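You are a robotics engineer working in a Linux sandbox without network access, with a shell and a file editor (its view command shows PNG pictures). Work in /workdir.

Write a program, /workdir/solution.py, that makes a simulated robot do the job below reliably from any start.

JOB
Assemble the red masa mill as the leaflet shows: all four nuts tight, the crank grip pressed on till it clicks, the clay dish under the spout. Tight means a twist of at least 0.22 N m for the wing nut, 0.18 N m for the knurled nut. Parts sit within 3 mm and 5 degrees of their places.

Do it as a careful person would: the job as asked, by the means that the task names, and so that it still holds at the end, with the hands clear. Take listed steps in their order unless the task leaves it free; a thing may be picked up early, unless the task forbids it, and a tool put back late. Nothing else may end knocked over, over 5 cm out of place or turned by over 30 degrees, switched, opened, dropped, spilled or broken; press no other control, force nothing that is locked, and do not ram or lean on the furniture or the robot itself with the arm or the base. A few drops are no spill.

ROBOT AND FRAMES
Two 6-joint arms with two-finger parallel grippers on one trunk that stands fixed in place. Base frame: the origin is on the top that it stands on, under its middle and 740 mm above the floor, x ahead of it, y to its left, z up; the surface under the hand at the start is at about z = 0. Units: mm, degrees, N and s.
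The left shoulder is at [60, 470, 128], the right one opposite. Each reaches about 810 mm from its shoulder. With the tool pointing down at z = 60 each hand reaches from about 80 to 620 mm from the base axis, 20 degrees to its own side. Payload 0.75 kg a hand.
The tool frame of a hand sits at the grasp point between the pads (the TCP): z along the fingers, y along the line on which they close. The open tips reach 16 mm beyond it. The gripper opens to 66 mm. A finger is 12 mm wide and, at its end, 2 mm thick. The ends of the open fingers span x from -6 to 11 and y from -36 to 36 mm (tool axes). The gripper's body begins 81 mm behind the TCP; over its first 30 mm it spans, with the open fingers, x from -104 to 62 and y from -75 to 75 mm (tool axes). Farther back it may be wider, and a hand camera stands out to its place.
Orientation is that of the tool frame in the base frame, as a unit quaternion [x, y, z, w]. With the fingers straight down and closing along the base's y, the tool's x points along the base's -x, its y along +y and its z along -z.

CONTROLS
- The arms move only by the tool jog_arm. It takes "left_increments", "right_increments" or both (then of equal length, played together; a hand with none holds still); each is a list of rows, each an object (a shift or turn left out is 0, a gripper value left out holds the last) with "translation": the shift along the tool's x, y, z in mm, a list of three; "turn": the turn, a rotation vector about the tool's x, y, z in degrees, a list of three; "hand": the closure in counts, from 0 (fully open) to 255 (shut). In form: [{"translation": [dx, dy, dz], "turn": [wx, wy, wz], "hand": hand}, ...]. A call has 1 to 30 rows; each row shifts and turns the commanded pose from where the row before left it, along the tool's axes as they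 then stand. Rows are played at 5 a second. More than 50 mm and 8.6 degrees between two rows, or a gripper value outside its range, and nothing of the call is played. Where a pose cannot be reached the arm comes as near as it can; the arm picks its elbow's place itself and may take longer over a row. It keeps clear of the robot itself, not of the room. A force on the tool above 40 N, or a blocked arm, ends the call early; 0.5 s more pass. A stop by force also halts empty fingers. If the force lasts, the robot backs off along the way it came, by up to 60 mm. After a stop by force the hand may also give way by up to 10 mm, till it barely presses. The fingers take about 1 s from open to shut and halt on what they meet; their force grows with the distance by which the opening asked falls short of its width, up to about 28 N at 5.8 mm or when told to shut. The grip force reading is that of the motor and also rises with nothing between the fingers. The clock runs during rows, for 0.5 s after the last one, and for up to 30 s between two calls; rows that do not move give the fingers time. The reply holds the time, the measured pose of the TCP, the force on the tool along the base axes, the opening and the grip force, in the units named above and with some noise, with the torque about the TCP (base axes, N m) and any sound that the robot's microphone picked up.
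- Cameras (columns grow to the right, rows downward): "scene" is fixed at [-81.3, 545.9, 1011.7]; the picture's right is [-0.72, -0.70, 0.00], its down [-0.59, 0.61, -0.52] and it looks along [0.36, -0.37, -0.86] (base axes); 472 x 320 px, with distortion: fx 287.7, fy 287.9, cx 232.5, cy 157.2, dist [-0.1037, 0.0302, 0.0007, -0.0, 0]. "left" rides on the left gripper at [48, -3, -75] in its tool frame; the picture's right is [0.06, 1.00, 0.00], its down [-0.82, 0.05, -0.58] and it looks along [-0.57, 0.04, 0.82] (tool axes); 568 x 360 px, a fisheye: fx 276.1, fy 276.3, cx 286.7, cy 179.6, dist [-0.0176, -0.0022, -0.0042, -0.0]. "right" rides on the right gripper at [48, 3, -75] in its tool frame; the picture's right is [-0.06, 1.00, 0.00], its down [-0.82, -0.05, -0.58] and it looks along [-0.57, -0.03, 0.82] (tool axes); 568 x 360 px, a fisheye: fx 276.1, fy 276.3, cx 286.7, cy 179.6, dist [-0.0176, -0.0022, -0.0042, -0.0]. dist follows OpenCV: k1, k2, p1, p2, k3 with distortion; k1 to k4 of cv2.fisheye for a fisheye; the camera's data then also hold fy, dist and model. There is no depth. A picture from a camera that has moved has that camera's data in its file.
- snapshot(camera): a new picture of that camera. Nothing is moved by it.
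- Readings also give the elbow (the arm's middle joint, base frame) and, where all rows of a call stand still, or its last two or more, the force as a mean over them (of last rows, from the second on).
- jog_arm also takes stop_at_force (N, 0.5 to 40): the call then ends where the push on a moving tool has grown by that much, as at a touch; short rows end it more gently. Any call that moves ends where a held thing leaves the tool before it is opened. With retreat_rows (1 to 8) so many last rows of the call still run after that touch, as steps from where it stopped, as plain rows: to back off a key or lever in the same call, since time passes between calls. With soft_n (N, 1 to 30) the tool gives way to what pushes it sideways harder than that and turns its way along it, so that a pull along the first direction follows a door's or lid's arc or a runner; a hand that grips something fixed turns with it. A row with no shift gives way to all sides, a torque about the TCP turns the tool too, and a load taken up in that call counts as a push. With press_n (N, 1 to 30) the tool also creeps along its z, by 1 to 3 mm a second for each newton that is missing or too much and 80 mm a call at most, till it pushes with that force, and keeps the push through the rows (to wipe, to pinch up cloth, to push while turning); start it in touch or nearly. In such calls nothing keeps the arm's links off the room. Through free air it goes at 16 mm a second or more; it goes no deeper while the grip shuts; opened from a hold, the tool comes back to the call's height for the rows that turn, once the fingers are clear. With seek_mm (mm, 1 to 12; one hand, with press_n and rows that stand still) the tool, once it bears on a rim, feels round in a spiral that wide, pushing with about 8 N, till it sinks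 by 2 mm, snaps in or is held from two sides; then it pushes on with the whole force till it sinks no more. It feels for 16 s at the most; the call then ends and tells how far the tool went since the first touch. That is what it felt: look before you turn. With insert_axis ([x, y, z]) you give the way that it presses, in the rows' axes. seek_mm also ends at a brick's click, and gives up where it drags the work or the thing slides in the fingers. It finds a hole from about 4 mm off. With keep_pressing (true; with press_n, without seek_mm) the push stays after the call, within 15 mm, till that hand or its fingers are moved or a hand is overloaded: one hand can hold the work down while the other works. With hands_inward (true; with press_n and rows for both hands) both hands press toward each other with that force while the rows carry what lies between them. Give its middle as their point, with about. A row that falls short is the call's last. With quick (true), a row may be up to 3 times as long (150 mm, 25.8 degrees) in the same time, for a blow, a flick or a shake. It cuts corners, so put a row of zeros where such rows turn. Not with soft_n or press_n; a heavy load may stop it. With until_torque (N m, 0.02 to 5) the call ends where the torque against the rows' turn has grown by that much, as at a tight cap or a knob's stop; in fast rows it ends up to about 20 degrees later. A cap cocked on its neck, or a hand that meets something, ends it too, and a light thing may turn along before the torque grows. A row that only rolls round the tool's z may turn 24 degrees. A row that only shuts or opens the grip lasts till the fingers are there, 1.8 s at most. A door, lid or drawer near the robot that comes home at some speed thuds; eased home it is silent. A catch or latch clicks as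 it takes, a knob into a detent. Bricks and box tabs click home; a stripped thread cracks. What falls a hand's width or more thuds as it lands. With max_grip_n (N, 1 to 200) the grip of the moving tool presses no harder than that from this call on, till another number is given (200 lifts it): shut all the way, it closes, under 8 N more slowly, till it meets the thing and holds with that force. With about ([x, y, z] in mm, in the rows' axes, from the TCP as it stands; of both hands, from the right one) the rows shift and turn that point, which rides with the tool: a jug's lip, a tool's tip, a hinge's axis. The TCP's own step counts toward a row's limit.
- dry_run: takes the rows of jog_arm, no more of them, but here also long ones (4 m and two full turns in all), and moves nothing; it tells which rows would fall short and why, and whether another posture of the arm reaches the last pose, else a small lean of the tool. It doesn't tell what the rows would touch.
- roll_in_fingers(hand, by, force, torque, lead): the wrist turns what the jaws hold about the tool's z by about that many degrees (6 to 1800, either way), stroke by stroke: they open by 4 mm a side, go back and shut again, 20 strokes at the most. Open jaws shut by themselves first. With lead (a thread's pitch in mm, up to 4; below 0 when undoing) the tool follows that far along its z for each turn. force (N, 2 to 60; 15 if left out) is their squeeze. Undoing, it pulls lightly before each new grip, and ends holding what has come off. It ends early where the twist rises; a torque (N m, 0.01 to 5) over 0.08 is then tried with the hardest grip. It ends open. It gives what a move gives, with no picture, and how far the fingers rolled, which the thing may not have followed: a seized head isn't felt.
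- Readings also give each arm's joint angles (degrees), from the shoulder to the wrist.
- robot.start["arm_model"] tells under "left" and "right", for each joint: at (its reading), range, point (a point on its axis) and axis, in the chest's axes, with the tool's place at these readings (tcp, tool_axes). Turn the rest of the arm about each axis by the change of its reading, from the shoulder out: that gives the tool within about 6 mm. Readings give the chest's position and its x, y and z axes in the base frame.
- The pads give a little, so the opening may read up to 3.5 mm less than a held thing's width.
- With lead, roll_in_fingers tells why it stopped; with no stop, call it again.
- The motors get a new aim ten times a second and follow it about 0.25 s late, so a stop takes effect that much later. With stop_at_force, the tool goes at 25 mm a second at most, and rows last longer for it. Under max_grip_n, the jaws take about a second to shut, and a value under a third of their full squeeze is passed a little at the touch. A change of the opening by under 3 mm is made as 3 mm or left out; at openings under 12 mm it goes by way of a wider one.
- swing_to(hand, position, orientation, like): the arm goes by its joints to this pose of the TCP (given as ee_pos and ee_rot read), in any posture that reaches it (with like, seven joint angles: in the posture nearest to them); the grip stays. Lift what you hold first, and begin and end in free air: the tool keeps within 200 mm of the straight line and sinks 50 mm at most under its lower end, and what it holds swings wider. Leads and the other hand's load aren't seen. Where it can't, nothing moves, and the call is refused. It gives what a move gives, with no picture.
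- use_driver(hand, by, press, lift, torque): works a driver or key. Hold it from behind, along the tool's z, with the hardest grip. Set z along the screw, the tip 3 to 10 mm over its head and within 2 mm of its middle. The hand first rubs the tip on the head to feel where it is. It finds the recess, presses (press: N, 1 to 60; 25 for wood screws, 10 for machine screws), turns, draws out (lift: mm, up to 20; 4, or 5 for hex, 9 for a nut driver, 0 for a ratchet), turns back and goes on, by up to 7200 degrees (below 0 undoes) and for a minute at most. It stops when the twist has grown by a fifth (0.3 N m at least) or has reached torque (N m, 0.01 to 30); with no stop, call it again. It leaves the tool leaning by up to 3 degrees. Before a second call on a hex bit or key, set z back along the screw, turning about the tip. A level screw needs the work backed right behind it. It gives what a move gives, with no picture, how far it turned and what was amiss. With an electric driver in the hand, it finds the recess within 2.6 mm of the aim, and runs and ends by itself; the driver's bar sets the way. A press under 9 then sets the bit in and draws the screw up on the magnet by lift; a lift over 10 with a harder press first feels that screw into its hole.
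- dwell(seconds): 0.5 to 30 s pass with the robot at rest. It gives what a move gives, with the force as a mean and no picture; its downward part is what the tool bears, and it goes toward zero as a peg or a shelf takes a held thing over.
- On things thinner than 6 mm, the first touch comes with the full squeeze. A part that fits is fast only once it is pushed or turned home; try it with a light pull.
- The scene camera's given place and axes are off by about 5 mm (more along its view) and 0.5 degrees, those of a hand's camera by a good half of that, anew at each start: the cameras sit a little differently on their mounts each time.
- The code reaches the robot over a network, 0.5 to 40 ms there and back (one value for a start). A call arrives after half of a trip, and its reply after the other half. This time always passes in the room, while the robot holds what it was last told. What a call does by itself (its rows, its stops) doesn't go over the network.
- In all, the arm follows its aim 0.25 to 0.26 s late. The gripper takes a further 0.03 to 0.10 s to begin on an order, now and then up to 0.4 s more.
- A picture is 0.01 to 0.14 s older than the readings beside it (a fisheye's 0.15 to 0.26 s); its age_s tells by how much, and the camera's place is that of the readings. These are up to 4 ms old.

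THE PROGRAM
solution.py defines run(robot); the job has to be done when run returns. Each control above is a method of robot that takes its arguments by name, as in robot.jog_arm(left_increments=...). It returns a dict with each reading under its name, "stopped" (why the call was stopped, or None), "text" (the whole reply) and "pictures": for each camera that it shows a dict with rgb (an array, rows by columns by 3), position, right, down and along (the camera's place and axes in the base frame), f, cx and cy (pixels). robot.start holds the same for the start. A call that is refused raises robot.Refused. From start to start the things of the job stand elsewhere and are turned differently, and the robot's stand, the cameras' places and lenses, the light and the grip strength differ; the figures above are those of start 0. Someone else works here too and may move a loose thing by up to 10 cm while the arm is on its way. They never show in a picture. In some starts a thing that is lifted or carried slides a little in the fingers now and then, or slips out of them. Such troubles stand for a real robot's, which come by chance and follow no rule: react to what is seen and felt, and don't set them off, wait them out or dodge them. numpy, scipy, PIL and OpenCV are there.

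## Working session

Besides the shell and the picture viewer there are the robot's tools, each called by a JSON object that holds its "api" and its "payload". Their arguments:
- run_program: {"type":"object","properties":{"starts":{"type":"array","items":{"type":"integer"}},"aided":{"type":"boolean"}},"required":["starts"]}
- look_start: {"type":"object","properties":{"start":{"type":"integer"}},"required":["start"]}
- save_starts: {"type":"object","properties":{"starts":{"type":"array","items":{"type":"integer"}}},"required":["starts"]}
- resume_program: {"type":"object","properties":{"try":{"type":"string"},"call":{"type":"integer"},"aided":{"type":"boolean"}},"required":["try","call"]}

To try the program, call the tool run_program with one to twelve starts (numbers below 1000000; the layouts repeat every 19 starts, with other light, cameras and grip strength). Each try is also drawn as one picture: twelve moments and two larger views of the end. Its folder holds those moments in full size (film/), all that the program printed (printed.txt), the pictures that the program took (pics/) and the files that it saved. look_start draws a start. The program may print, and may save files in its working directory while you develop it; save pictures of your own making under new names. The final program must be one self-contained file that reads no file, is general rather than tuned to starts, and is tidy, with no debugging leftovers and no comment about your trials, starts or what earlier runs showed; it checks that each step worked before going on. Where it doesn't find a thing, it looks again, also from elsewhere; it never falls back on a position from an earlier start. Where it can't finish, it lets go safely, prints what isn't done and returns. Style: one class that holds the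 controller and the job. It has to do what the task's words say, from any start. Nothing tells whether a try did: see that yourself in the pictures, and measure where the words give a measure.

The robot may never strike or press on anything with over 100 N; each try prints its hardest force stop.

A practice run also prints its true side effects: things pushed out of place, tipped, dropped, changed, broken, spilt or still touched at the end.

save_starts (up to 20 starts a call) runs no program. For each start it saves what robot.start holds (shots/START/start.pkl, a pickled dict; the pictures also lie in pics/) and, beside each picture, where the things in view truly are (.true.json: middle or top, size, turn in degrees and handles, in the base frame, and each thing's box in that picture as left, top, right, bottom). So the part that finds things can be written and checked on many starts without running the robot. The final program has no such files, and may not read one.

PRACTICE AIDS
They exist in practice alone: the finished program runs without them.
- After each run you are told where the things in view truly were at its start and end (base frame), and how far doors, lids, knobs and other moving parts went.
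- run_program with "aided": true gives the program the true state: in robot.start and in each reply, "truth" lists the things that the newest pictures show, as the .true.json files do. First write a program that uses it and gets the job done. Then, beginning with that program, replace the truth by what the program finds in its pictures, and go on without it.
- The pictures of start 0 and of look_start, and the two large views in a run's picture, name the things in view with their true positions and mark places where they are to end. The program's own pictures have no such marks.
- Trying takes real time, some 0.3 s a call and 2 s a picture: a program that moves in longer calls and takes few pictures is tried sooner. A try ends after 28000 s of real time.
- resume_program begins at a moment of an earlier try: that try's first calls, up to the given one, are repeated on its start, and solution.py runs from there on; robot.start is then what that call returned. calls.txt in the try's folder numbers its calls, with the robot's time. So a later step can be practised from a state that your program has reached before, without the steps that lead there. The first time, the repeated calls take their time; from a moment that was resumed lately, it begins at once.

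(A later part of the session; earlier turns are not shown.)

```bash
cd /workdir; cat src/g_job.py | sed -n 1,620p
```

```text
# ----------------------------------------------------------------------------------------------
# The controller and the job.
# ----------------------------------------------------------------------------------------------

ROOMY = 16.0      # mm kept clear around a hand that travels
TALLEST = 200.0   # nothing on the table is higher; the hands stay above it till they have seen the table
FAR = 40.0        # gaps wider than this count alike
CROWDED = 25.0    # a neighbour that is nearer than this may be in the fingers' way
FAINT = 0.23      # the share of its edges that has to show of a part that is known to be there
WALLS = 720, 672  # x of the wall ahead and y of the one to the left
LEAFLET = 535, 110     # the leaflet leans in the corner beyond this
TABLE = (40, -420), (700, 660)     # the part of the table that the hands can reach
ON_TABLE = spread(3, 3, 1.5, 0.4, 0.4, 4)   # the doubt about a part that was just found,
IN_HAND = spread(1.5, 1.5, 1.5, 2, 2, 3)    # about one that was just taken,
SEATED = spread(0.5, 0.5, 0.7, 0.3, 0.3, 2)   # and about one that was just fitted


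class Trouble(Exception):
    """A step did not go as it should."""


@dataclasses.dataclass
class Way:
    """How an arm takes a thing from its start to its seat or, if not final, to a better spot on the table."""

    cost: float
    arm: Arm = None
    thing: Thing = None
    grip: Grip = None
    start: np.ndarray = None
    goal: np.ndarray = None
    approach: np.ndarray = None     # where it comes from, as a shift from the goal
    drop: float = 0                 # how far over the goal it is let go
    final: bool = True

    def __lt__(self, other):
        return self.cost < other.cost


def span(a, b):
    """Roughly how far a hand's parts move between two poses."""
    return max(np.linalg.norm(a[:3, 3] - b[:3, 3]), 4.5 * np.linalg.norm(rotation_vector(inverse(a) @ b)) / DEG)


def fixture_gaps(points):
    """How far points are from the robot's pole, the walls and the leaflet."""
    x, y, z = points.T
    leaflet = np.max([0.9 * (LEAFLET[0] - x) + 0.44 * z, LEAFLET[1] - y, z - 275], axis=0)
    return np.min([np.hypot(x + 10, y) - 45, WALLS[0] - x, WALLS[1] - y, leaflet], axis=0)


def closure(width):
    return int(round(255 * (1 - np.clip(width / OPEN, 0, 1))))


class MillAssembler:
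    def __init__(self, robot):
        self.robot, self.reply = robot, robot.start
        self.left, self.right = self.arms = [Arm(side, robot.start) for side in ('left', 'right')]
        self.things = make_things()
        self.named = {thing.name: thing for thing in self.things}
        self.mill = self.named['mill']
        self.belief = Belief([(arm, name) for arm in self.arms for name in ('offsets', 'mount', 'bias')]
                             + [(thing, 'place') for thing in self.things])
        self.floor, self.heard, self.draw = TALLEST, '', np.random.default_rng(0)

    def other(self, arm):
        return self.right if arm is self.left else self.left

    # Moving ------------------------------------------------------------------------------------

    def order(self, control, **arguments):
        self.reply = getattr(self.robot, control)(**arguments)
        self.heard += str(self.reply.get('heard', ''))
        for arm in self.arms:
            arm.read(self.reply)
        return self.reply

    def take_over(self, arm, aim=None):
        """Sets the arm's command, by default to where the arm stands, so that later rows start from a known pose."""
        aim = arm.joints + arm.lags(arm.joints)[0] if aim is None else aim
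        tool = arm.forward(aim)
        self.order('swing_to', hand=arm.side, position=tool[:3, 3].tolist(),
                   orientation=Rotation.from_matrix(tool[:3, :3]).as_quat().tolist(), like=np.insert(aim, 2, 0).tolist())
        arm.aim = aim

    @staticmethod
    def rows(arm, aims):
        """The rows that lead the command through these joint aims."""
        rows, tools = [], [arm.forward(aim) for aim in [arm.aim, *aims]]
        for a, b in zip(tools, tools[1:]):
            count = int(span(a, b) // 38) + 1
            for i in range(count):
                step = to_twist(inverse(between(a, b, i / count)) @ between(a, b, (i + 1) / count))
                rows.append({'translation': step[:3].tolist(), 'turn': (step[3:] / DEG).tolist()})
        return rows

    def play(self, arm, aims, width=None, rest=0, **options):
        rows = self.rows(arm, aims) + [{'translation': [0, 0, 0]} for _ in range(rest)]
        if width is not None:
            rows[0]['hand'] = closure(width)
        arm.aim = aims[-1] if len(aims) else arm.aim
        for first in range(0, len(rows), 30):
            reply = self.order('jog_arm', **{arm.side + '_increments': rows[first:first + 30]}, **options)
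            if reply['stopped'] or 'out of reach' in reply['text']:
                self.take_over(arm)
                raise Trouble(f"the {arm.side} arm stopped: {reply['stopped'] or 'out of reach'}")

    def glide(self, arm, way, pace, rest=0, lead=None, led=1):
        """Follows joint waypoints at a pace in mm a row, leading each joint by its friction and sag.

        With a lead the tool is taken to be in touch, so that falling short teaches nothing about the sag.
        Joints whose entry in led is 0 are not led by their friction."""
        way = np.array([arm.joints, *way])
        tools = [arm.forward(joints) for joints in way]
        lengths = np.array([span(a, b) + 1e-3 for a, b in zip(tools, tools[1:])])
        middles = np.cumsum(lengths) - lengths / 2
        limits = np.r_[np.broadcast_to(pace, len(lengths)), 5, 5]
        paces = np.sqrt((limits ** 2 + 16 * abs(middles[:, None] - np.r_[middles, 0, lengths.sum()])).min(1))
        clock = np.r_[0, np.cumsum(lengths / paces)]
        times = np.linspace(0, clock[-1], int(np.ceil(clock[-1])) + 1)
        samples = np.transpose([np.interp(times, clock, column) for column in way.T])
        extra = np.zeros(6) if lead is None else lead
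        sag, play = arm.lags(arm.joints)
        side, aims = np.clip((arm.aim - arm.joints - sag) / play, -1, 1), []
        for before, joints in zip(samples, samples[1:]):
            side, (sag, play) = np.clip(side + (joints - before) / 0.06, -1, 1), arm.lags(joints)
            aims.append(joints + sag + side * play * led + extra)
        self.play(arm, aims, rest=rest)
        if lead is None:
            arm.sag = arm.sag + 0.25 * np.clip(way[-1] - arm.joints, -1, 1) * (abs(side) == 1)

    @staticmethod
    def line(arm, start, end):
        """Joint waypoints along a straight line; None where some of it is out of reach."""
        count = int(span(start, end) // 8) + 1
        way = [arm.joints_for(between(start, end, (i + 1) / count), 0) for i in range(count)]
        return None if any(joints is None for joints in way) else way

    def slide(self, arm, tool, pace=10, **options):
        way = self.line(arm, arm.tool(), tool)
        if way is None:
            raise Trouble(f'the {arm.side} arm cannot reach along its way')
        self.glide(arm, way, pace, **options)

    def set_fingers(self, arm, width):
        self.play(arm, [], width, rest=1)

    # Keeping clear -----------------------------------------------------------------------------

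    def obstacles(self, arm, without=(), more=()):
        clouds = [carry(thing.where(), thing.fine) for thing in self.things
                  if thing.place is not None and thing.holder is not arm and thing not in without]
        clouds += [] if self.other(arm) in without else [self.other(arm).cloud(self.other(arm).joints)]
        return cKDTree(np.vstack([*clouds, *more]), balanced_tree=False, compact_nodes=False)

    @staticmethod
    def room(obstacles, points, limit=FAR):
        return np.minimum(obstacles.query(points, distance_upper_bound=limit)[0], fixture_gaps(points)).clip(max=limit)

    def hand_gap(self, arm, obstacles, joints, width, step=4, limit=FAR):
        """The room around the hand and arm. Fingertips need less of it than the rest."""
        cloud = hand_cloud(round(width), step)
        points = carry(arm.tool(joints), cloud)
        gaps = np.minimum(self.room(obstacles, points, limit), points[:, 2] - self.floor)
        gaps += np.clip(cloud[:, 2] / 2, 0, 6) * (gaps > 1.8)
        return min(gaps.min(), self.room(obstacles, arm.links(joints)[:24], limit + 35).min() - 35)

    def load_gap(self, arm, obstacles, joints):
        if arm.load is None:
            return FAR
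        points = carry(arm.tool(joints) @ arm.load.place, arm.load.coarse)
        return min(self.room(obstacles, points).min(), points[:, 2].min())

    def gaps(self, arm, obstacles, joints, width):
        return np.array([self.hand_gap(arm, obstacles, joints, width, limit=ROOMY + 3), self.load_gap(arm, obstacles, joints)])

    def leg(self, arm, obstacles, joints, width, way):
        """Waypoints along a straight line, each with its room, until there is enough room or the line is blocked."""
        start, widest, steps = arm.tool(joints), self.gaps(arm, obstacles, joints, width), []
        for distance in range(6, 260, 6):
            joints = arm.joints_for(shifted(start, way * distance), 0)
            if joints is None:
                break
            gaps = self.gaps(arm, obstacles, joints, width)
            if (gaps < np.where(widest > 4, 2.2, np.minimum(widest - 2, 0))).any():
                break
            steps.append((joints, gaps.min()))
            widest[0] = max(widest[0], gaps[0] - 1)
            if gaps.min() >= ROOMY:
                break
        return steps

    def way_out(self, arm, obstacles, joints, width):
        """Waypoints from a tight place to where there is room to travel; None if there is no such way."""
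        first, start = self.gaps(arm, obstacles, joints, width), arm.tool(joints)
        if first.min() >= ROOMY:
            return []
        back, home = -start[:3, 2], unit((arm.shoulder - start[:3, 3]) * (1, 1, 0))
        corners = [[]] if first.min() > 6 else []
        for way in [UP] if first[1] < 6 else [UP, back] if arm.load else [back, UP]:
            steps = self.leg(arm, obstacles, joints, width, way)
            if steps and steps[-1][1] >= ROOMY:
                return [step[0] for step in steps]
            corners = [steps[:end] for end in range(len(steps), 0, -3) if steps[end - 1][1] > 6][:3] + corners
        ways = UP + home, home, *(UP / 2 + direction(heading(home) + turn) for turn in (70, -70, 140, -140))
        for steps, way in itertools.product(corners or [[]], ways):
            steps = steps + self.leg(arm, obstacles, steps[-1][0] if steps else joints, width, unit(way))
            if steps and steps[-1][1] >= ROOMY:
                return [step[0] for step in steps]
        return None

    def crossing(self, arm, obstacles, start, end, width):
        """Waypoints and their room on the straight way between two postures; None if it is not clear."""
        count = int(max(span(arm.forward(start), arm.forward(end)), 6 * abs(end - start).max()) // 15) + 1
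        way, gaps = np.linspace(start, end, count + 1)[1:], []
        for joints in way:
            gaps.append(min(self.hand_gap(arm, obstacles, joints, width, 8), self.load_gap(arm, obstacles, joints)))
            if gaps[-1] < ROOMY - 3 or joints[4] < 8:
                return None
        return list(zip(way, gaps))

    def route(self, arm, obstacles, start, end, width):
        """A clear way between two roomy postures: straight, else the shortest over raised, drawn-in or shaken ones."""
        stops = [start, end]
        crossing = functools.lru_cache(None)(lambda i, j: self.crossing(arm, obstacles, stops[i], stops[j], width))
        if crossing(0, 1):
            return crossing(0, 1)
        for shake, share, up, inward in itertools.product((0, 15), (0, 0.5, 1), (10, 40, 80, 140, 210), (0, 70, 150)):
            joints = start + share * (end - start) + self.draw.normal(0, shake, 6) * (1, 0, 0, 1, 1, 1)
            wrist = arm.links(joints)[0] - arm.shoulder
            moved = wrist + UP * up - inward * unit(wrist * (1, 1, 0))
            joints = arm.joints_for(shifted(arm.tool(joints), moved * min(1, 580 / np.linalg.norm(moved)) - wrist))
            if joints is not None and self.crossing(arm, obstacles, joints, joints, width):
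                stops.append(joints)
        lengths = (abs(np.array(stops)[:, None] - stops) * (3, 3, 2, 1, 1, 1)).max(2) + 10
        while (after := dijkstra(lengths, indices=1, return_predecessors=True)[1])[0] >= 0:
            legs = [(0, after[0])]
            while crossing(*legs[-1]):
                if legs[-1][1] == 1:
                    return [point for leg in legs for point in crossing(*leg)]
                legs.append((legs[-1][1], after[legs[-1][1]]))
            lengths[legs[-1]] = lengths[legs[-1][::-1]] = np.inf
        return None

    def leave(self, arm):
        """Takes a hand out of a tight place."""
        out = self.way_out(arm, self.obstacles(arm), arm.joints, arm.width)
        if out is None:
            raise Trouble(f'the {arm.side} hand finds no way out')
        if out:
            self.glide(arm, out, 12)

    def travel(self, arm, tool, width=None, rest=1):
        """Takes the tool to a pose anywhere, clear of everything that is known."""
        if width is not None and abs(width - arm.width) > 3:
            self.leave(arm)
            self.set_fingers(arm, width)
        obstacles, goal = self.obstacles(arm), arm.joints_for(tool, 0)
        if goal is None or self.hand_gap(arm, obstacles, goal, arm.width) < 1.5:
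            raise Trouble(f'the {arm.side} arm cannot reach its goal')
        out, back = (self.way_out(arm, obstacles, joints, arm.width) for joints in (arm.joints, goal))
        middle = None
        if out is not None and back is not None:
            middle = self.route(arm, obstacles, ([arm.joints] + out)[-1], ([goal] + back)[-1], arm.width)
        if middle is None:
            raise Trouble(f'the {arm.side} arm finds no clear way')
        way = out + [joints for joints, _ in middle] + ([goal] + back)[-2::-1]
        self.glide(arm, way, [12] * len(out) + [np.clip(gap, 12, 34) for _, gap in middle] + [12] * len(back), rest)
        arm.bias = np.eye(4)
        self.belief.reset((arm, 'bias'), spread(0.6, 0.6, 0.6, 0.15, 0.15, 0.15))

    # Seeing ------------------------------------------------------------------------------------

    def snapshot(self, arm):
        """A picture with the arm, joints and opening that it was taken with."""
        picture = self.robot.snapshot(camera=arm.side)['pictures'][arm.side]
        arm.joints = arm.matched(arm.joints, 0.5, camera_pose(picture) @ inverse(arm.given_mount), 0.02)
        return picture, arm, arm.joints, arm.width

    @staticmethod
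    def view(snapshot):
        picture, arm, joints, width = snapshot
        view = View(picture, arm, joints)
        for polygon in finger_covers(width):
< truncated lines 288-376 >
...        self.believe(rider, None if place is None else place @ rider.stand[1], ON_TABLE)
        return [thing] + riders

    def search(self, snapshots, things, low, high):
        """Seeks things on a patch of the table, the most telling first, and returns those not found."""
        views = [self.view(snapshot) for snapshot in snapshots]
        for view, thing in itertools.product(views, self.things):
            if thing is self.mill or thing.seated:
                view.blot(carry(inverse(view.eye()) @ thing.place, thing.fine))
        plan = Plan(views, low, high)
        plan.free[(plan.places > np.add(LEAFLET, 12)).all(2)] = 0
        for thing in things:
            self.put(thing, None)
        for thing in self.things:
            if thing.place is not None and not thing.holder:
                points = carry(thing.place, thing.fine)
                plan.strike(points[points[:, 2] < 45])
        for thing in sorted(things, key=lambda thing: TELLING.index(thing.name)):
            rated = [(score + np.mean([self.support(views, each) for each in self.put(thing, place)]), place)
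                     for rest in (thing.poses if thing.way else thing.poses[:1]) for score, place in plan.candidates(thing, rest, 4)]
            rating, place = max(rated, key=lambda entry: entry[0])
            for each in self.put(thing, place if rating > 1.05 else None):
                if each.place is not None:
                    for view in self.nearest(views, place[:3, 3] + UP * 15, 3):
                        self.locate(view, each)
                    plan.strike(carry(each.place, each.fine))
        return [thing for thing in things if thing.place is None]

    # Calibrating -------------------------------------------------------------------------------

    def learn_mount(self, snapshot):
        """The fingers show in their own camera's picture and tell how it sits on the hand."""
        picture, arm, joints, width = snapshot
        dependence, expected = self.belief.dependence([((arm, 'mount'), -adjoint(arm.mount))]), inverse(arm.mount)
        fit = View(picture, arm, joints).fit(finger_edges(width), expected, self.belief.doubt(dependence))
        if fit and fit.support > 0.6:
            self.belief.update(dependence, *fit.evidence(expected))

    def doubt_arms(self, share):
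        for arm in self.arms:
            self.belief.reset((arm, 'offsets'), np.diag(share * np.array([1.3, 0.5, 0.5, 3, 3, 3])) ** 2)
            self.belief.reset((arm, 'mount'), share ** 2 * spread(2.5, 2.5, 4, 0.3, 0.3, 0.3))

    def learn_from_mill(self, snapshot):
        arm = snapshot[1]
        self.belief.reset((arm, 'bias'), spread(0.3, 0.3, 0.3, 0.08, 0.08, 0.08))
        fit = self.locate(self.view(snapshot), self.mill, 0.45)
        arm.bias = np.eye(4)
        return fit

    def photograph(self, arm, target, distance, turn=0, leans=(-10, 5, 20, 35), roll=0):
        """A snapshot of the target from the nearest viewpoint like this that has room; None if none has."""
        obstacles = self.obstacles(arm)
        for farther, lean in itertools.product((0, 30, 60, 100, 140), leans):
            tool = self.viewpoint(arm, target, distance + farther, self.bearing(arm, target) + turn, lean, roll)
            joints = arm.joints_for(tool, 6)
            if joints is not None and self.hand_gap(arm, obstacles, joints, OPEN, 8) > ROOMY + 4:
                self.travel(arm, tool, OPEN, rest=2)
                return self.snapshot(arm)
        return None

    def survey(self):
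        """Pictures of the whole table, from above."""
        targets = {self.right: [(220, -60), (370, -90), (540, -160), (350, -290), (190, -270)],
                   self.left: [(440, 520), (260, 470), (440, 300), (250, 260), (230, 70), (380, 110)]}
        snapshots = []
        for arm in (self.right, self.left):
            self.park(self.other(arm))
            snapshots += [self.photograph(arm, np.array([*target, 0.0]), 310) for target in targets[arm]]
        return [snapshot for snapshot in snapshots if snapshot]

    def find_mill(self, snapshots):
        """The mill is the largest red patch."""
        patches = []
        for snapshot in snapshots:
            red, green, blue = np.moveaxis(cv2.blur(np.asarray(snapshot[0]['rgb'], np.float32), (3, 3)) + 8, 2, 0)
            mask = (red > 1.4 * green) & (red > 1.3 * blue) & (green < 1.3 * blue)
            _, _, stats, middles = cv2.connectedComponentsWithStats(mask.astype(np.uint8))
            patches += [(area, middle, snapshot) for area, middle in zip(stats[1:, 4], middles[1:])]
        for _, middle, snapshot in sorted(patches, key=lambda patch: -patch[0])[:4]:
            view, fits = self.view(snapshot), []
            spot = view.spot(middle, 65)
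            for yaw in (0, 12, -12):
                self.believe(self.mill, upright(*spot[:2], 0, yaw), spread(15, 15, 0.01, 0.01, 0.01, 4))
                doubt = self.belief.doubt(self.dependence(view, self.mill))
                fit = view.fit(self.mill.shape, inverse(view.eye()) @ self.mill.place, doubt, keep=10)
                fits += [fit] if fit else []
            best = max(fits, key=lambda fit: fit.support, default=None)
            if best and best.support > 0.45:
                place = view.eye() @ best.place
                self.believe(self.mill, upright(*place[:2, 3], 0, yaw_of(place)), spread(20, 20, 0.01, 0.01, 0.01, 4))
                self.belief.update(self.dependence(view, self.mill), *best.evidence(inverse(view.eye()) @ self.mill.place))
                return
        raise Trouble('the mill is not in sight')

    def calibrate(self, snapshots):
        """Finds each arm's joint and camera errors from pictures of the mill, which is bolted down."""
        looks = {self.left: [(260, 35, 25, 40), (260, -20, 30, -45), (250, 10, 0, 85), (250, 10, 5, -80), (280, 15, 42, 0),
                             (230, 20, 0, 0)],
                 self.right: [(340, 0, 35, 0), (320, -25, 40, 35), (320, 20, 40, -40), (330, 0, 35, 80), (330, 0, 35, -80),
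                              (400, -5, 45, 0)]}
        for arm in self.arms:
            self.park(self.other(arm))
            for distance, turn, lean, roll in looks[arm]:
                snapshot = self.photograph(arm, carry(self.mill.place, (0, 0, 80)), distance, turn, (lean, lean + 8), roll)
                if snapshot:
                    snapshots.append(snapshot)
                    self.learn_from_mill(snapshot)
        for share in (0.5, 0.3):
            self.doubt_arms(share)
            self.belief.reset((self.mill, 'place'), spread(3, 3, 0.01, 0.01, 0.01, 0.5))
            for arm in self.arms:
                for snapshot in [snapshot for snapshot in snapshots if snapshot[1] is arm][:3]:
                    self.learn_mount(snapshot)
            seen = [snapshot[1] for snapshot in snapshots if self.learn_from_mill(snapshot)]
        if min(seen.count(arm) for arm in self.arms) < 4:
            raise Trouble('the mill does not show clearly enough')
        self.doubt_arms(0)
        self.belief.reset((self.mill, 'place'), np.zeros((6, 6)))

    def get_ready(self):
        for arm in self.arms:
            self.take_over(arm)
        self.doubt_arms(1)
        snapshots = self.survey()
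        for arm in self.arms:
            self.learn_mount(next(snapshot for snapshot in snapshots if snapshot[1] is arm))
        self.find_mill(snapshots)
        self.calibrate(snapshots)
        self.search(snapshots, [thing for thing in self.things[1:] if not thing.stand], *TABLE)
        self.floor = 0

    # Choosing grips ----------------------------------------------------------------------------

    def strain(self, arm, obstacles, tool, width):
        """What speaks against a tool pose: little room and awkward joints. Infinite where it cannot be."""
        joints = arm.joints_for(tool, 4)
        gap = 0 if joints is None else self.hand_gap(arm, obstacles, joints, width, 3, 12)
        if gap < 2.5:
            return np.inf
        return 250 / gap ** 2 - 1.7 + (joints[3] / 70) ** 2 + (joints[5] / 130) ** 4 + (37 / joints[2]) ** 4 + (22 / joints[4]) ** 4

    def approach(self, obstacles, thing, place, final):
        """The shift that frees a thing from a place: up, over all that is beside it and through it, or out from under the spout."""
        if final and thing.name == 'dish':
            return self.mill.place[:3, :3] @ (-62, 0, ROOMY + 3)
        points = np.vstack([carry(place, thing.fine), place[:3, 3]])
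        beside = cKDTree(points[:, :2]).query(obstacles.data[:, :2], distance_upper_bound=12)[0] < 12
        return UP * (max(obstacles.data[beside & (obstacles.data[:, 2] < 260), 2].max(initial=0) - place[2, 3], 0) + ROOMY)

    def landing(self, arm, obstacles, tool, width, approach, drop):
        """The strain of setting a thing down, and how far above its goal it has to be let go."""
        if arm.joints_for(shifted(tool, approach)) is None:
            return np.inf, 0
        worst, best = 0, (np.inf, 0)
        for distance in np.r_[np.arange(0, drop + 1, 4), np.arange(drop + 6, np.linalg.norm(approach), 8)][::-1]:
            worst = max(worst, self.strain(arm, obstacles, shifted(tool, distance * unit(approach)), width + 7))
            if worst == np.inf:
                break
            best = min(best, (worst + distance / 4, distance)) if distance <= drop else best
        return best

    def choose(self, arm, thing, start, goals, final, limit):
        """The best way, if any costs less than a limit, for an arm to take a thing from its start to one of the goals."""
        obstacles, best, landings = self.obstacles(arm, [thing, self.other(arm)]), Way(limit), {}
        approach, lift = self.approach(obstacles, thing, goals[0], final), self.approach(obstacles, thing, start, False) + 12 * UP
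        takes = [(grip.cost + self.strain(arm, obstacles, start @ grip.tool, grip.width + 12), grip)
                 for grip in thing.grips if grip.cost < limit]
        for cost, grip in sorted(takes, key=lambda take: take[0]):
            if cost >= best.cost:
                break
            if arm.joints_for(shifted(start @ grip.tool, lift), 4) is None:
                continue
            way = best
            for goal in goals:
                key = np.round(goal @ grip.tool + 1e-4, 2).tobytes()
                if key not in landings:
                    landings[key] = self.landing(arm, obstacles, goal @ grip.tool, grip.width, approach, thing.drop * final)
                way = min(way, Way(cost + landings[key][0], arm, thing, grip, start, goal, approach, landings[key][1], final))
            if way is not best and self.way_out(arm, obstacles, arm.joints_for(start @ grip.tool), grip.width + 12) is not None:
                best = way
        return best

    def seat_of(self, thing, height=0):
        """Where a part belongs, or a place straight over that."""
        return self.named[thing.onto].place @ thing.seat @ upright(0, 0, height, thing.turn)

    @staticmethod
    def lying(thing):
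        """Where a thing lies, taken as resting squarely on its support; a round one as not turned about its axis."""
        rest = min(thing.poses, key=lambda rest: abs(tilt_of(rest) - tilt_of(thing.place)))
        yaw = heading(thing.place[:3, 2]) + 90 if on_its_side(rest) else yaw_of(thing.place) * bool(thing.period)
        return upright(*thing.place[:2, 3], thing.stand[1][2, 3] if thing.stand else thing.rest, yaw) @ rest

    def squared(self, thing):
        """The same at the height at which it was seen, which makes up for the arm's own error."""
        return pose(thing.place[:3, 3], self.lying(thing)[:3, :3])

    @staticmethod
    def ease(arm, grips, spot):
        """The cost of the first grip from above that an arm can reach on a thing at a spot."""
        return next((grip.cost for grip in grips
                     if spot[2] @ grip.tool[:, 2] < -0.4 and arm.joints_for(spot @ grip.tool, 5) is not None), np.inf)

    def restaging(self, arm, thing, rest, goals, best):
        """A better way, if there is one, by which an arm first puts a thing in a resting pose on a free spot.

        From there the left hand has to get it to one of the goals, or from its side to its feet. With no goals it stays."""
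        obstacles, start, spots = self.obstacles(arm, [thing, self.other(arm)]), self.lying(thing), []
        takes = [grip for grip in thing.grips if self.strain(arm, obstacles, start @ grip.tool, grip.width + 12) < 30]
        centred = shifted(rest, -carry(rest, thing.coarse).mean(0) * (1, 1, 0))
        period, step = (360, 40) if on_its_side(rest) else (thing.period, 20)
        for x, y, yaw in itertools.product(range(200, 330, step), range(-160, 340, step), range(0, period or 1, 30) if takes else ()):
            spot = upright(x, y, 0, yaw) @ centred
            room = self.room(obstacles, carry(spot, thing.coarse), 50).min()
            if room > (12 if goals else CROWDED):
                cost = self.ease(arm, takes if thing.period else thing.grips, spot) + self.ease(self.left, thing.grips, spot)
                spots.append((cost - room / 10 + np.hypot(x - 250, y) / 100, spot))
        for _, spot in sorted(spots, key=lambda spot: spot[0])[:60:3]:
            way = self.choose(arm, thing, start, [spun(spot, turn) for turn in ((0,) if thing.period else ROUND)], False, best.cost - 4)
            if way.arm and goals:
                final = thing.name == 'spindle' or not on_its_side(rest)
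                ends = goals if final else [upright(*spot[:2, 3], 0, turn) for turn in ROUND]
                onward = self.choose(self.left, thing, spot, ends, final, best.cost - way.cost - 3)
                way = dataclasses.replace(way, cost=way.cost + onward.cost + 3) if onward.arm else onward
            if way.arm:
                best = way
                if best.cost < 12 + thing.drop / 4 + min(grip.cost for grip in takes) + 10 * on_its_side(rest):
                    break
        return best

    def clearing(self, thing):
        """The best way to take a loose neighbour away from a part that the fingers cannot get at."""
        surface = cKDTree(carry(thing.place, thing.fine))
        gaps = {near: surface.query(carry(near.place, near.fine))[0].min() for near in self.things[2:]
                if near is not thing and near.place is not None and not near.seated and not near.stand}
        for near, arm in itertools.product(sorted(gaps, key=gaps.get), self.arms):
            if gaps[near] < CROWDED and (way := self.restaging(arm, near, near.poses[0], [], Way(np.inf))).arm:
                return way
        raise Trouble(f'no hand can bring the {thing.name} to its place')

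    def plan(self, thing):
        """The best way to bring a part to its seat: by either hand, or by way of a better spot on the table."""
        thing.turn = 0
        goals, best = [spun(self.seat_of(thing, thing.perch), turn) for turn in thing.turns], Way(np.inf)
```

```bash
cd /workdir; sed -n 286,378p src/g_job.py
```

```text
        view = View(picture, arm, joints)
        for polygon in finger_covers(width):
            view.cover(carry(inverse(arm.mount), polygon))
        return view

    @staticmethod
    def arm_terms(arm, joints, frame, sign):
        """How the arm's errors move its tool, as a twist in this frame."""
        return [((arm, 'offsets'), sign * adjoint(inverse(frame)) @ arm.twists(joints + arm.offsets)),
                ((arm, 'bias'), sign * adjoint(inverse(frame) @ arm.tool(joints)))]

    def dependence(self, view, thing):
        """How all the unknowns move a thing as this view shows it."""
        arm, place = view.arm, thing.where()
        terms = [((thing, 'place'), np.eye(6)), ((arm, 'mount'), -adjoint(inverse(place) @ view.eye()))]
        terms += self.arm_terms(arm, view.joints, place, -1)
        if thing.holder:
            terms += self.arm_terms(thing.holder, thing.holder.joints, place, 1)
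        return self.belief.dependence(terms)

    def hiders(self, view, thing):
        """The shapes, in the camera's frame, that may stand before a thing."""
        eye, into, other = view.eye()[:3, 3], inverse(view.eye()), self.other(view.arm)
        way = thing.where()[:3, 3] - eye
        hiders = [(hand_shape(round(other.width)), into @ other.tool())]
        for near in self.things:
            if near is not thing and near.place is not None:
                off = near.where()[:3, 3] - eye
                if np.linalg.norm(off - way * np.clip(off @ way / (way @ way), 0, 1)) < near.size + thing.size:
                    hiders.append((near.shape, into @ near.where()))
        return hiders

    def locate(self, view, thing, least=0.35):
        """Looks for a thing where it is believed to be, and improves all beliefs if it is seen there."""
        expected, dependence = inverse(view.eye()) @ thing.where(), self.dependence(view, thing)
        fit = view.fit(thing.shape, expected, self.belief.doubt(dependence), self.hiders(view, thing))
        if fit is None or fit.support < least or self.belief.surprise(dependence, *fit.evidence(expected)) > 5:
            return None
        self.belief.update(dependence, *fit.evidence(expected))
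        return fit

    def look(self, arms, things):
        """Takes a picture with each hand and returns the things that were seen."""
        views = [self.view(self.snapshot(arm)) for arm in arms]
        return {thing for thing in things for view in views if self.locate(view, thing)}

    def believe(self, thing, place, doubt, holder=None):
        if thing.holder:
            thing.holder.load = None
        thing.place, thing.holder = place, holder
        if holder:
            holder.load = thing
        self.belief.reset((thing, 'place'), doubt)

    @staticmethod
    def viewpoint(arm, target, distance, azimuth, lean, roll=0):
        """The tool pose whose camera has the target at this distance, ahead of the fingertips."""
        sight = unit((-0.3, 0, 0.95))
        axes = tool_axes(azimuth, lean) @ rotation(sight * roll * DEG)
        return pose(target - axes @ (arm.mount[:3, 3] + sight * distance), axes)

    def bearing(self, arm, point):
        return heading(point - arm.shoulder)

    def park(self, arm):
        home = pose(arm.shoulder * (1, 1, 0) + 260 * direction(-15 * np.sign(arm.shoulder[1])) + UP * 290,
                    tool_axes(-15 * np.sign(arm.shoulder[1]), 20))
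        if span(arm.tool(), home) > 30:
            self.travel(arm, home, rest=0)

    # Searching ---------------------------------------------------------------------------------

    @staticmethod
    def nearest(views, point, count):
        """The views that show a point from closest by."""
        showing = [view for view in views if view.shows(carry(inverse(view.eye()), [point]))[0]]
        return sorted(showing, key=lambda view: np.linalg.norm(view.eye()[:3, 3] - point))[:count]

    def support(self, views, thing):
        """How well the nearest views bear out that a thing is about where it is believed to be."""
        doubt = seen_from(thing.place, spread(1.5, 1.5, 0.3, 0.1, 0.1, 6 if on_its_side(thing.place) else 2))
        fits = [view.fit(thing.shape, inverse(view.eye()) @ thing.place, doubt, self.hiders(view, thing), 2)
                for view in self.nearest(views, thing.place[:3, 3] + UP * 15, 3)]
        return np.mean([fit.support for fit in fits if fit] or [0])

    def put(self, thing, place):
        """Takes a thing to stand here, with whatever still rides on it, and returns them all."""
        self.believe(thing, place, ON_TABLE if place is None else seen_from(place, ON_TABLE))
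        riders = [rider for rider in self.things if rider.stand and rider.stand[0] == thing.name]
        for rider in riders:
            self.believe(rider, None if place is None else place @ rider.stand[1], ON_TABLE)
        return [thing] + riders
```

```bash
cd /workdir; sed -n 616,910p src/g_job.py
```

```text
    def plan(self, thing):
        """The best way to bring a part to its seat: by either hand, or by way of a better spot on the table."""
        thing.turn = 0
        goals, best = [spun(self.seat_of(thing, thing.perch), turn) for turn in thing.turns], Way(np.inf)
        if thing.name == 'crank':
            goals = [min(goals, key=lambda goal: abs(yaw_of(inverse(self.mill.place @ CRANK_PLACE) @ goal)))]
        for arm, handicap in zip(self.arms, (0, 3)):
            if best.cost > 8 + best.drop / 4 and (tilt_of(thing.place) < 30 or thing.name == 'spindle'):
                way = self.choose(arm, thing, self.lying(thing), goals, True, np.inf)
                best = min(best, dataclasses.replace(way, cost=way.cost + handicap))
        for arm in self.arms:
            if best.final and best.cost > 12 + best.drop / 4 and thing.name != 'spindle':
                best = self.restaging(arm, thing, thing.poses[0], goals, best)
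        for arm in self.arms:
            if best.arm is None and tilt_of(thing.place) > 30:
                best = self.restaging(arm, thing, min(thing.poses, key=lambda rest: abs(rest[2, 2])), goals, best)
        if best.arm is None:
            return self.clearing(thing)
        thing.turn = yaw_of(inverse(self.seat_of(thing)) @ best.goal) * best.final
        return best

    # Taking ------------------------------------------------------------------------------------

    def steer(self, arm, point, target, within, tries=6):
        """Corrects with few joints until this point of the tool is close to a target."""
        for _ in range(tries):
            at = carry(arm.tool(), point)
            if np.linalg.norm((target - at) * (1, 1, 0.5)) < within:
                break
            turns = np.linalg.pinv(arm.levers(arm.joints, at).T * (1, 1, 0.3, 0, 1, 0)) @ (target - at)
            self.glide(arm, [arm.joints + turns * (1, 1, 0.3, 0, 1, 0)], 3, rest=1)

    def settle(self, arm, tool, point, within=0.5, tries=6):
        """Moves to a pose, with most care for this point of the tool."""
        if span(arm.tool(), tool) > 3:
            self.slide(arm, tool, 6, rest=1)
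        self.steer(arm, point, carry(tool, point), within, tries)

    def orient(self, view, thing, fit, turns, beyond=0):
        """Turns the belief about a thing to where its edges beyond a radius match the picture best."""
        scores, hiders, doubt = {}, self.hiders(view, thing), spread(0.2, 0.2, 0.2, 0.05, 0.05, 0.05)
        for turn in turns:
            place = spun(fit.place, turn)
            points, tangents = view.visible(thing.shape, place, hiders)
            far = np.hypot(*points.T[:2]) >= beyond
            if far.sum() >= 12:
                scores[turn] = view.refine(points[far], tangents[far], place, place, doubt, (3, 2.5)).support
        best = max(scores, key=lambda turn: sum(score * np.exp(-(turn - at) ** 2 / 2) for at, score in scores.items()), default=0)
        thing.place = spun(thing.place, yaw_of(inverse(thing.where()) @ view.eye() @ spun(fit.place, best)))

    def sight(self, arm, thing):
        """A close look at a thing on the table; True if it is about where it was believed to be."""
        view = self.view(self.snapshot(arm))
        self.put(thing, self.squared(thing))
        fit = self.locate(view, thing)
        if fit and thing.name in ('grinding plate', 'worm') and not on_its_side(thing.place):
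            self.orient(view, thing, fit, range(-45, 45, 3))
            self.put(thing, thing.place)
            self.locate(view, thing)
        return bool(fit)

    def hover(self, arm, tool, width):
        """A pose on the way in to a tool pose, from which the camera sees what the fingers will meet."""
        obstacles = self.obstacles(arm)
        out = self.way_out(arm, obstacles, arm.joints_for(tool, 0), width)
        if not out:
            raise Trouble(f'the {arm.side} hand finds no way in')
        last = arm.tool(out[-1])
        farther = shifted(tool, 42 * unit(last[:3, 3] - tool[:3, 3]))
        joints = arm.joints_for(farther)
        return farther if len(out) < 7 and joints is not None and self.hand_gap(arm, obstacles, joints, width) > ROOMY else last

    def close_in(self, arm, tool, width):
        """From the hover over a thing: goes in and shuts the fingers on it; on a flat one, with the tips on the table."""
        self.settle(arm, shifted(tool, 14 * unit(arm.tool()[:3, 3] - tool[:3, 3])), PINCH[:3, 3], 1.5)
        self.settle(arm, tool, PINCH[:3, 3], 0.9, 14)
        if carry(tool, FINGER)[:, 2].min() < 3.5:
            self.slide(arm, raised(tool, -4.5), 3, rest=1, lead=np.zeros(6))
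        self.set_fingers(arm, 0)
        if not -5 < arm.width - width < 4 or arm.width < 0.5:
            raise Trouble(f'the {arm.side} fingers closed to {arm.width} mm, not to {width} mm')

    def grasp(self, thing, way):
        """Takes hold of a thing, lifts it a little and looks how it is held."""
        arm, tool = way.arm, self.squared(thing) @ way.grip.tool
        self.close_in(arm, tool, way.grip.width)
        off = inverse(arm.tool()) @ tool
        self.believe(thing, pose(off[:3, 3] * (1, 0, 1), off[:3, :3]) @ inverse(way.grip.tool), IN_HAND, arm)
        thing.stand, thing.rest = None, 0
        self.slide(arm, raised(arm.tool(), 24), 6, rest=2)
        if not self.locate(self.view(self.snapshot(arm)), thing, FAINT):
            raise Trouble(f'the {thing.name} does not show in the hand')

    def let_go(self, arm, thing, place, doubt):
        self.set_fingers(arm, min(arm.width + 8, OPEN))
        self.believe(thing, place, doubt)

    def set_down(self, arm, thing, spot):
        self.travel(arm, raised(spot, 24) @ inverse(thing.place))
        self.look([arm], [thing])
        self.slide(arm, raised(spot, -1) @ inverse(thing.place), 5, rest=1, lead=np.zeros(6))
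        self.let_go(arm, thing, spot, seen_from(spot, ON_TABLE))
        thing.rest = carry(spot, thing.fine)[:, 2].min()
        self.leave(arm)

    def find(self, arm, thing):
        """Looks again for a thing that is not where it was: first around there, then all over the table."""
        sought = self.named[thing.stand[0]] if thing.stand else thing
        if thing.place is not None:
            spot = thing.where()[:3, 3] * (1, 1, 0)
            snapshots = [self.photograph(arm, spot, 290, turn) for turn in (-20, 20)]
            if not self.search([snapshot for snapshot in snapshots if snapshot], [sought], spot[:2] - 180, spot[:2] + 180):
                return
        if self.search(self.survey(), [sought], *TABLE):
            raise Trouble(f'the {thing.name} is nowhere to be seen')

    def take(self, way):
        """Goes for a thing, which ends in the hand unless it has been moved."""
        arm, thing, width = way.arm, way.thing, way.grip.width + 12
        thing.way = way
        self.park(self.other(arm))
        self.travel(arm, self.hover(arm, way.start @ way.grip.tool, width), width, rest=2)
        if not self.sight(arm, thing):
            self.find(arm, thing)
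        elif span(way.start, self.lying(thing)) < 35:
            self.grasp(thing, way)

    def fetch(self, thing):
        """Gets a part into the hand that will fit it. A grip that came to nothing before is taken less readily."""
        if thing.way and not thing.holder:
            thing.grips = [grip._replace(cost=grip.cost + 2 * (span(grip.tool, thing.way.grip.tool) < 100)) for grip in thing.grips]
        for _ in range(10):
            for arm in self.arms:
                if arm.load and not arm.load.way.final:
                    self.set_down(arm, arm.load, arm.load.way.goal)
            if thing.holder:
                return thing.holder
            if thing.place is None:
                self.find(self.left, thing)
            self.take(self.plan(thing))
        raise Trouble(f'the {thing.name} does not stay where it is seen')

    # Fitting -----------------------------------------------------------------------------------

    def offset(self, thing):
        """A part's place as seen from its seat."""
        return inverse(self.seat_of(thing)) @ thing.where()

    def watch(self, arm, thing):
        """Sends the free hand to where its camera sees a held part from the side as it goes to its seat."""
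        holder, lookouts = thing.holder, []
        places = [self.seat_of(thing, height) for height in (0, *thing.gates)]
        tools = [place @ inverse(thing.place) for place in places]
        postures = [holder.joints_for(tool, 0) for tool in tools]
        obstacles = self.obstacles(arm, more=[holder.cloud(joints) for joints in postures if joints is not None])
        target = np.mean([carry(place, thing.coarse.mean(0)) for place in places], axis=0)
        target = (target + carry(self.mill.place, (0, 0, 150))) / 2
        for distance, turn, lean in itertools.product((230, 260, 290, 340, 400), (0, 20, -20, 40, -40), (45, 35, 25)):
            tool = self.viewpoint(arm, target, distance, self.bearing(arm, target) + turn, lean)
            joints = arm.joints_for(tool, 6)
            if joints is not None and self.hand_gap(arm, obstacles, joints, OPEN, 8) > ROOMY + 8:
                eye = carry(inverse(tools[-1]) @ tool, arm.mount[:3, 3])
                hidden = hand_shape(round(holder.width)).hides(carry(thing.place, thing.coarse), eye).mean()
                lookouts.append((4 * hidden + distance / 100 + abs(turn) / 50 - lean / 40, tool))
        if not lookouts:
            raise Trouble(f'the {arm.side} hand has no room to watch from')
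        self.travel(arm, min(lookouts, key=lambda lookout: lookout[0])[1], OPEN)

    def check_hold(self, arm, thing):
        """Looks with both hands at the mill and at the held part, which may have shifted in the fingers."""
        views = [self.view(self.snapshot(each)) for each in (arm, self.other(arm))]
        crank = self.named['crank']
        base = crank if crank.seated and thing.onto != 'mill' else self.named[thing.onto]
        self.belief.loosen((arm, 'bias'), spread(0.3, 0.3, 0.3, 0.05, 0.05, 0.05))
        if base is not self.mill:
            self.belief.loosen((base, 'place'), spread(0.6, 0.6, 0.2, 0.4, 0.4, 1) if base is crank else spread(0.1, 0.1, 0.1, 0.15, 0.15, 1))
        for known, view in itertools.product(dict.fromkeys([self.mill, base]), views):
            self.locate(view, known)
        if base is crank:
            self.align_spindle()
        for shift, least in ((0.3, 0.33), (2.5, FAINT)):
            self.belief.loosen((thing, 'place'), shift ** 2 * spread(1, 1, 1, 1.7, 1.7, 1.7))
            near, far = (self.locate(view, thing, least) for view in views)
            if far and thing.name == 'upper plate':
                self.orient(views[1], thing, far, np.arange(-6, 6.1, 0.5), beyond=75)
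            if near:
                return
        if not far:
            raise Trouble(f'the {thing.name} does not show in the hand')

    def align_spindle(self):
        """The spindle has play in its bushes; it runs from the lower one through the hub of the crank."""
        spindle = self.named['spindle']
        seat = self.seat_of(spindle)
        axis = unit(carry(self.named['crank'].place, (0, 0, 7)) - seat[:3, 3])
        spindle.place = pose(seat[:3, 3], rotation(np.cross(seat[:3, 2], axis)) @ seat[:3, :3])

    def carrying(self, thing, height, aside=(0, 0, 0)):
        """The tool pose that holds a part at a height over its seat, shifted aside (mm) and turned (degrees)."""
        return self.seat_of(thing, height) @ upright(*aside[:2], 0, aside[2]) @ inverse(thing.place)

    def hold_over(self, arm, thing, height, within=0.5, aside=(0, 0, 0)):
        self.settle(arm, self.carrying(thing, height, aside), thing.place[:3, 3], within)

    def lower(self, arm, thing, height, pace=4, aside=(0, 0, 0)):
        """Lowers a held part towards a height over its seat, and returns the height that it gets to."""
        self.slide(arm, self.carrying(thing, height, aside), pace, rest=1, lead=np.zeros(6))
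        return self.offset(thing)[2, 3]

    def rub(self, arm, thing, height, radius, aside, trim):
        """Like lower, for a part that is held up: it first goes round in a circle under a light push, twisting to and fro.

        The trim gathers by how much the soft arm has to be led for the part to stay in touch and around the spot."""
        held = self.offset(thing)[2, 3]
        circle = [radius * direction(36 * i) + 1.8 * (-1) ** i * UP for i in range(11)] + [0]
        tools = [self.carrying(thing, max(height, held - 5) + trim[2], aside + trim * (1, 1, 0) + each) for each in circle]
        way = [arm.joints_for(tool, 0) for tool in tools]
        if all(joints is not None for joints in way):
            self.glide(arm, way, 7, 1, arm.lead_for(-3 * UP, thing.where()[:3, 3]), (1, 0, 1, 1, 1, 1))
            off = self.offset(thing)[:3, 3] - (*aside[:2], held)
            trim[:] = np.clip(trim - (0.4 * off[0], 0.4 * off[1], max(off[2] - 0.3, 0)), (-2, -2, -6), 2)
        return self.lower(arm, thing, height, aside=aside)

    def descend(self, arm, thing, height):
        """Lowers a held part in stages, and stops where it stays held up."""
        now = self.offset(thing)[2, 3]
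        for stage in np.linspace(now, height, int(abs(now - height) // 14) + 2)[1:]:
            now = self.lower(arm, thing, stage, 6)
            if now > stage + 6:
                now = self.rub(arm, thing, stage, 1, np.zeros(3), np.zeros(3))
            if now > stage + 4:
                self.lower(arm, thing, now - 1)
                break

    def enter(self, arm, thing, gate):
        """Feels a held part into a narrow fit, trying farther and farther from where the cameras put it."""
        trim = np.zeros(3)
        for attempt in range(12):
            aside = 0.7 * np.sqrt(attempt) * direction(137.5 * attempt) + UP * 1.2 * wrap(attempt, 3) * bool(thing.period)
            if attempt % 2 == 0:
                self.hold_over(arm, thing, gate + 5, 1.0)
                self.check_hold(arm, thing)
            self.hold_over(arm, thing, gate + 4, aside=aside)
            height = self.lower(arm, thing, gate - 7, aside=aside)
            for radius in (1, -2, 2, -3.2):
                if height > gate - 3 - (radius == 1):
                    height = self.rub(arm, thing, gate - 7, radius, aside, trim)
            if height <= gate - 3:
                return
            self.lower(arm, thing, gate + 4, aside=aside)
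        raise Trouble(f'the {thing.name} does not go in')

    def bring(self, arm, thing):
        self.travel(arm, shifted(self.seat_of(thing, thing.perch), thing.way.approach) @ inverse(thing.place))
        self.watch(self.other(arm), thing)
        self.check_hold(arm, thing)

    def ratings(self, views, thing, heights):
        """How well the views bear out that a part sits at each of these heights over its seat."""
        for view in views:
            self.locate(view, self.mill)
        fits = [[view.fit(thing.shape, inverse(view.eye()) @ self.seat_of(thing, height), spread(1, 1, 1.5, 1.5, 1.5, 3),
                          self.hiders(view, thing), 2) for view in views] for height in heights]
        return np.array([max([fit.support for fit in row if fit], default=0) for row in fits])

    def inspect(self, thing):
        """Makes sure that a part that was let go has come to rest on its seat, and is neither hung up over it nor gone."""
        heights = np.arange(thing.perch, max(thing.perch, thing.way.drop) + 13, 6)
        for turn in (None, 25, -25):
            snapshots = map(self.snapshot, self.arms) if turn is None else [self.photograph(self.left, thing.place[:3, 3], 220, turn)]
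            views = [self.view(snapshot) for snapshot in snapshots if snapshot]
            ratings = self.ratings(views, thing, heights)
            if ratings[0] > max(0.3, ratings.max() - 0.1):
                if thing.wobble:
                    self.belief.loosen((thing, 'place'), spread(0.5, 0.5, 0, thing.wobble, thing.wobble, 3.5))
                    for view in views:
                        self.locate(view, thing)
                return
        if ratings.max() < 0.35:
            self.put(thing, None)
            raise Trouble(f'the {thing.name} does not show on its seat')
        self.put(thing, self.seat_of(thing, heights[ratings.argmax()]))
        thing.rest = thing.place[2, 3]
        raise Trouble(f'the {thing.name} hangs over its seat')

    def release(self, arm, thing):
        """Lowers a part the rest of its way, lets go of it and looks how it sits."""
        self.descend(arm, thing, thing.way.drop or thing.perch - 2)
        self.let_go(arm, thing, self.seat_of(thing, thing.perch), SEATED)
        self.leave(arm)
        self.inspect(thing)
        thing.seated = True

    def fit(self, thing):
```

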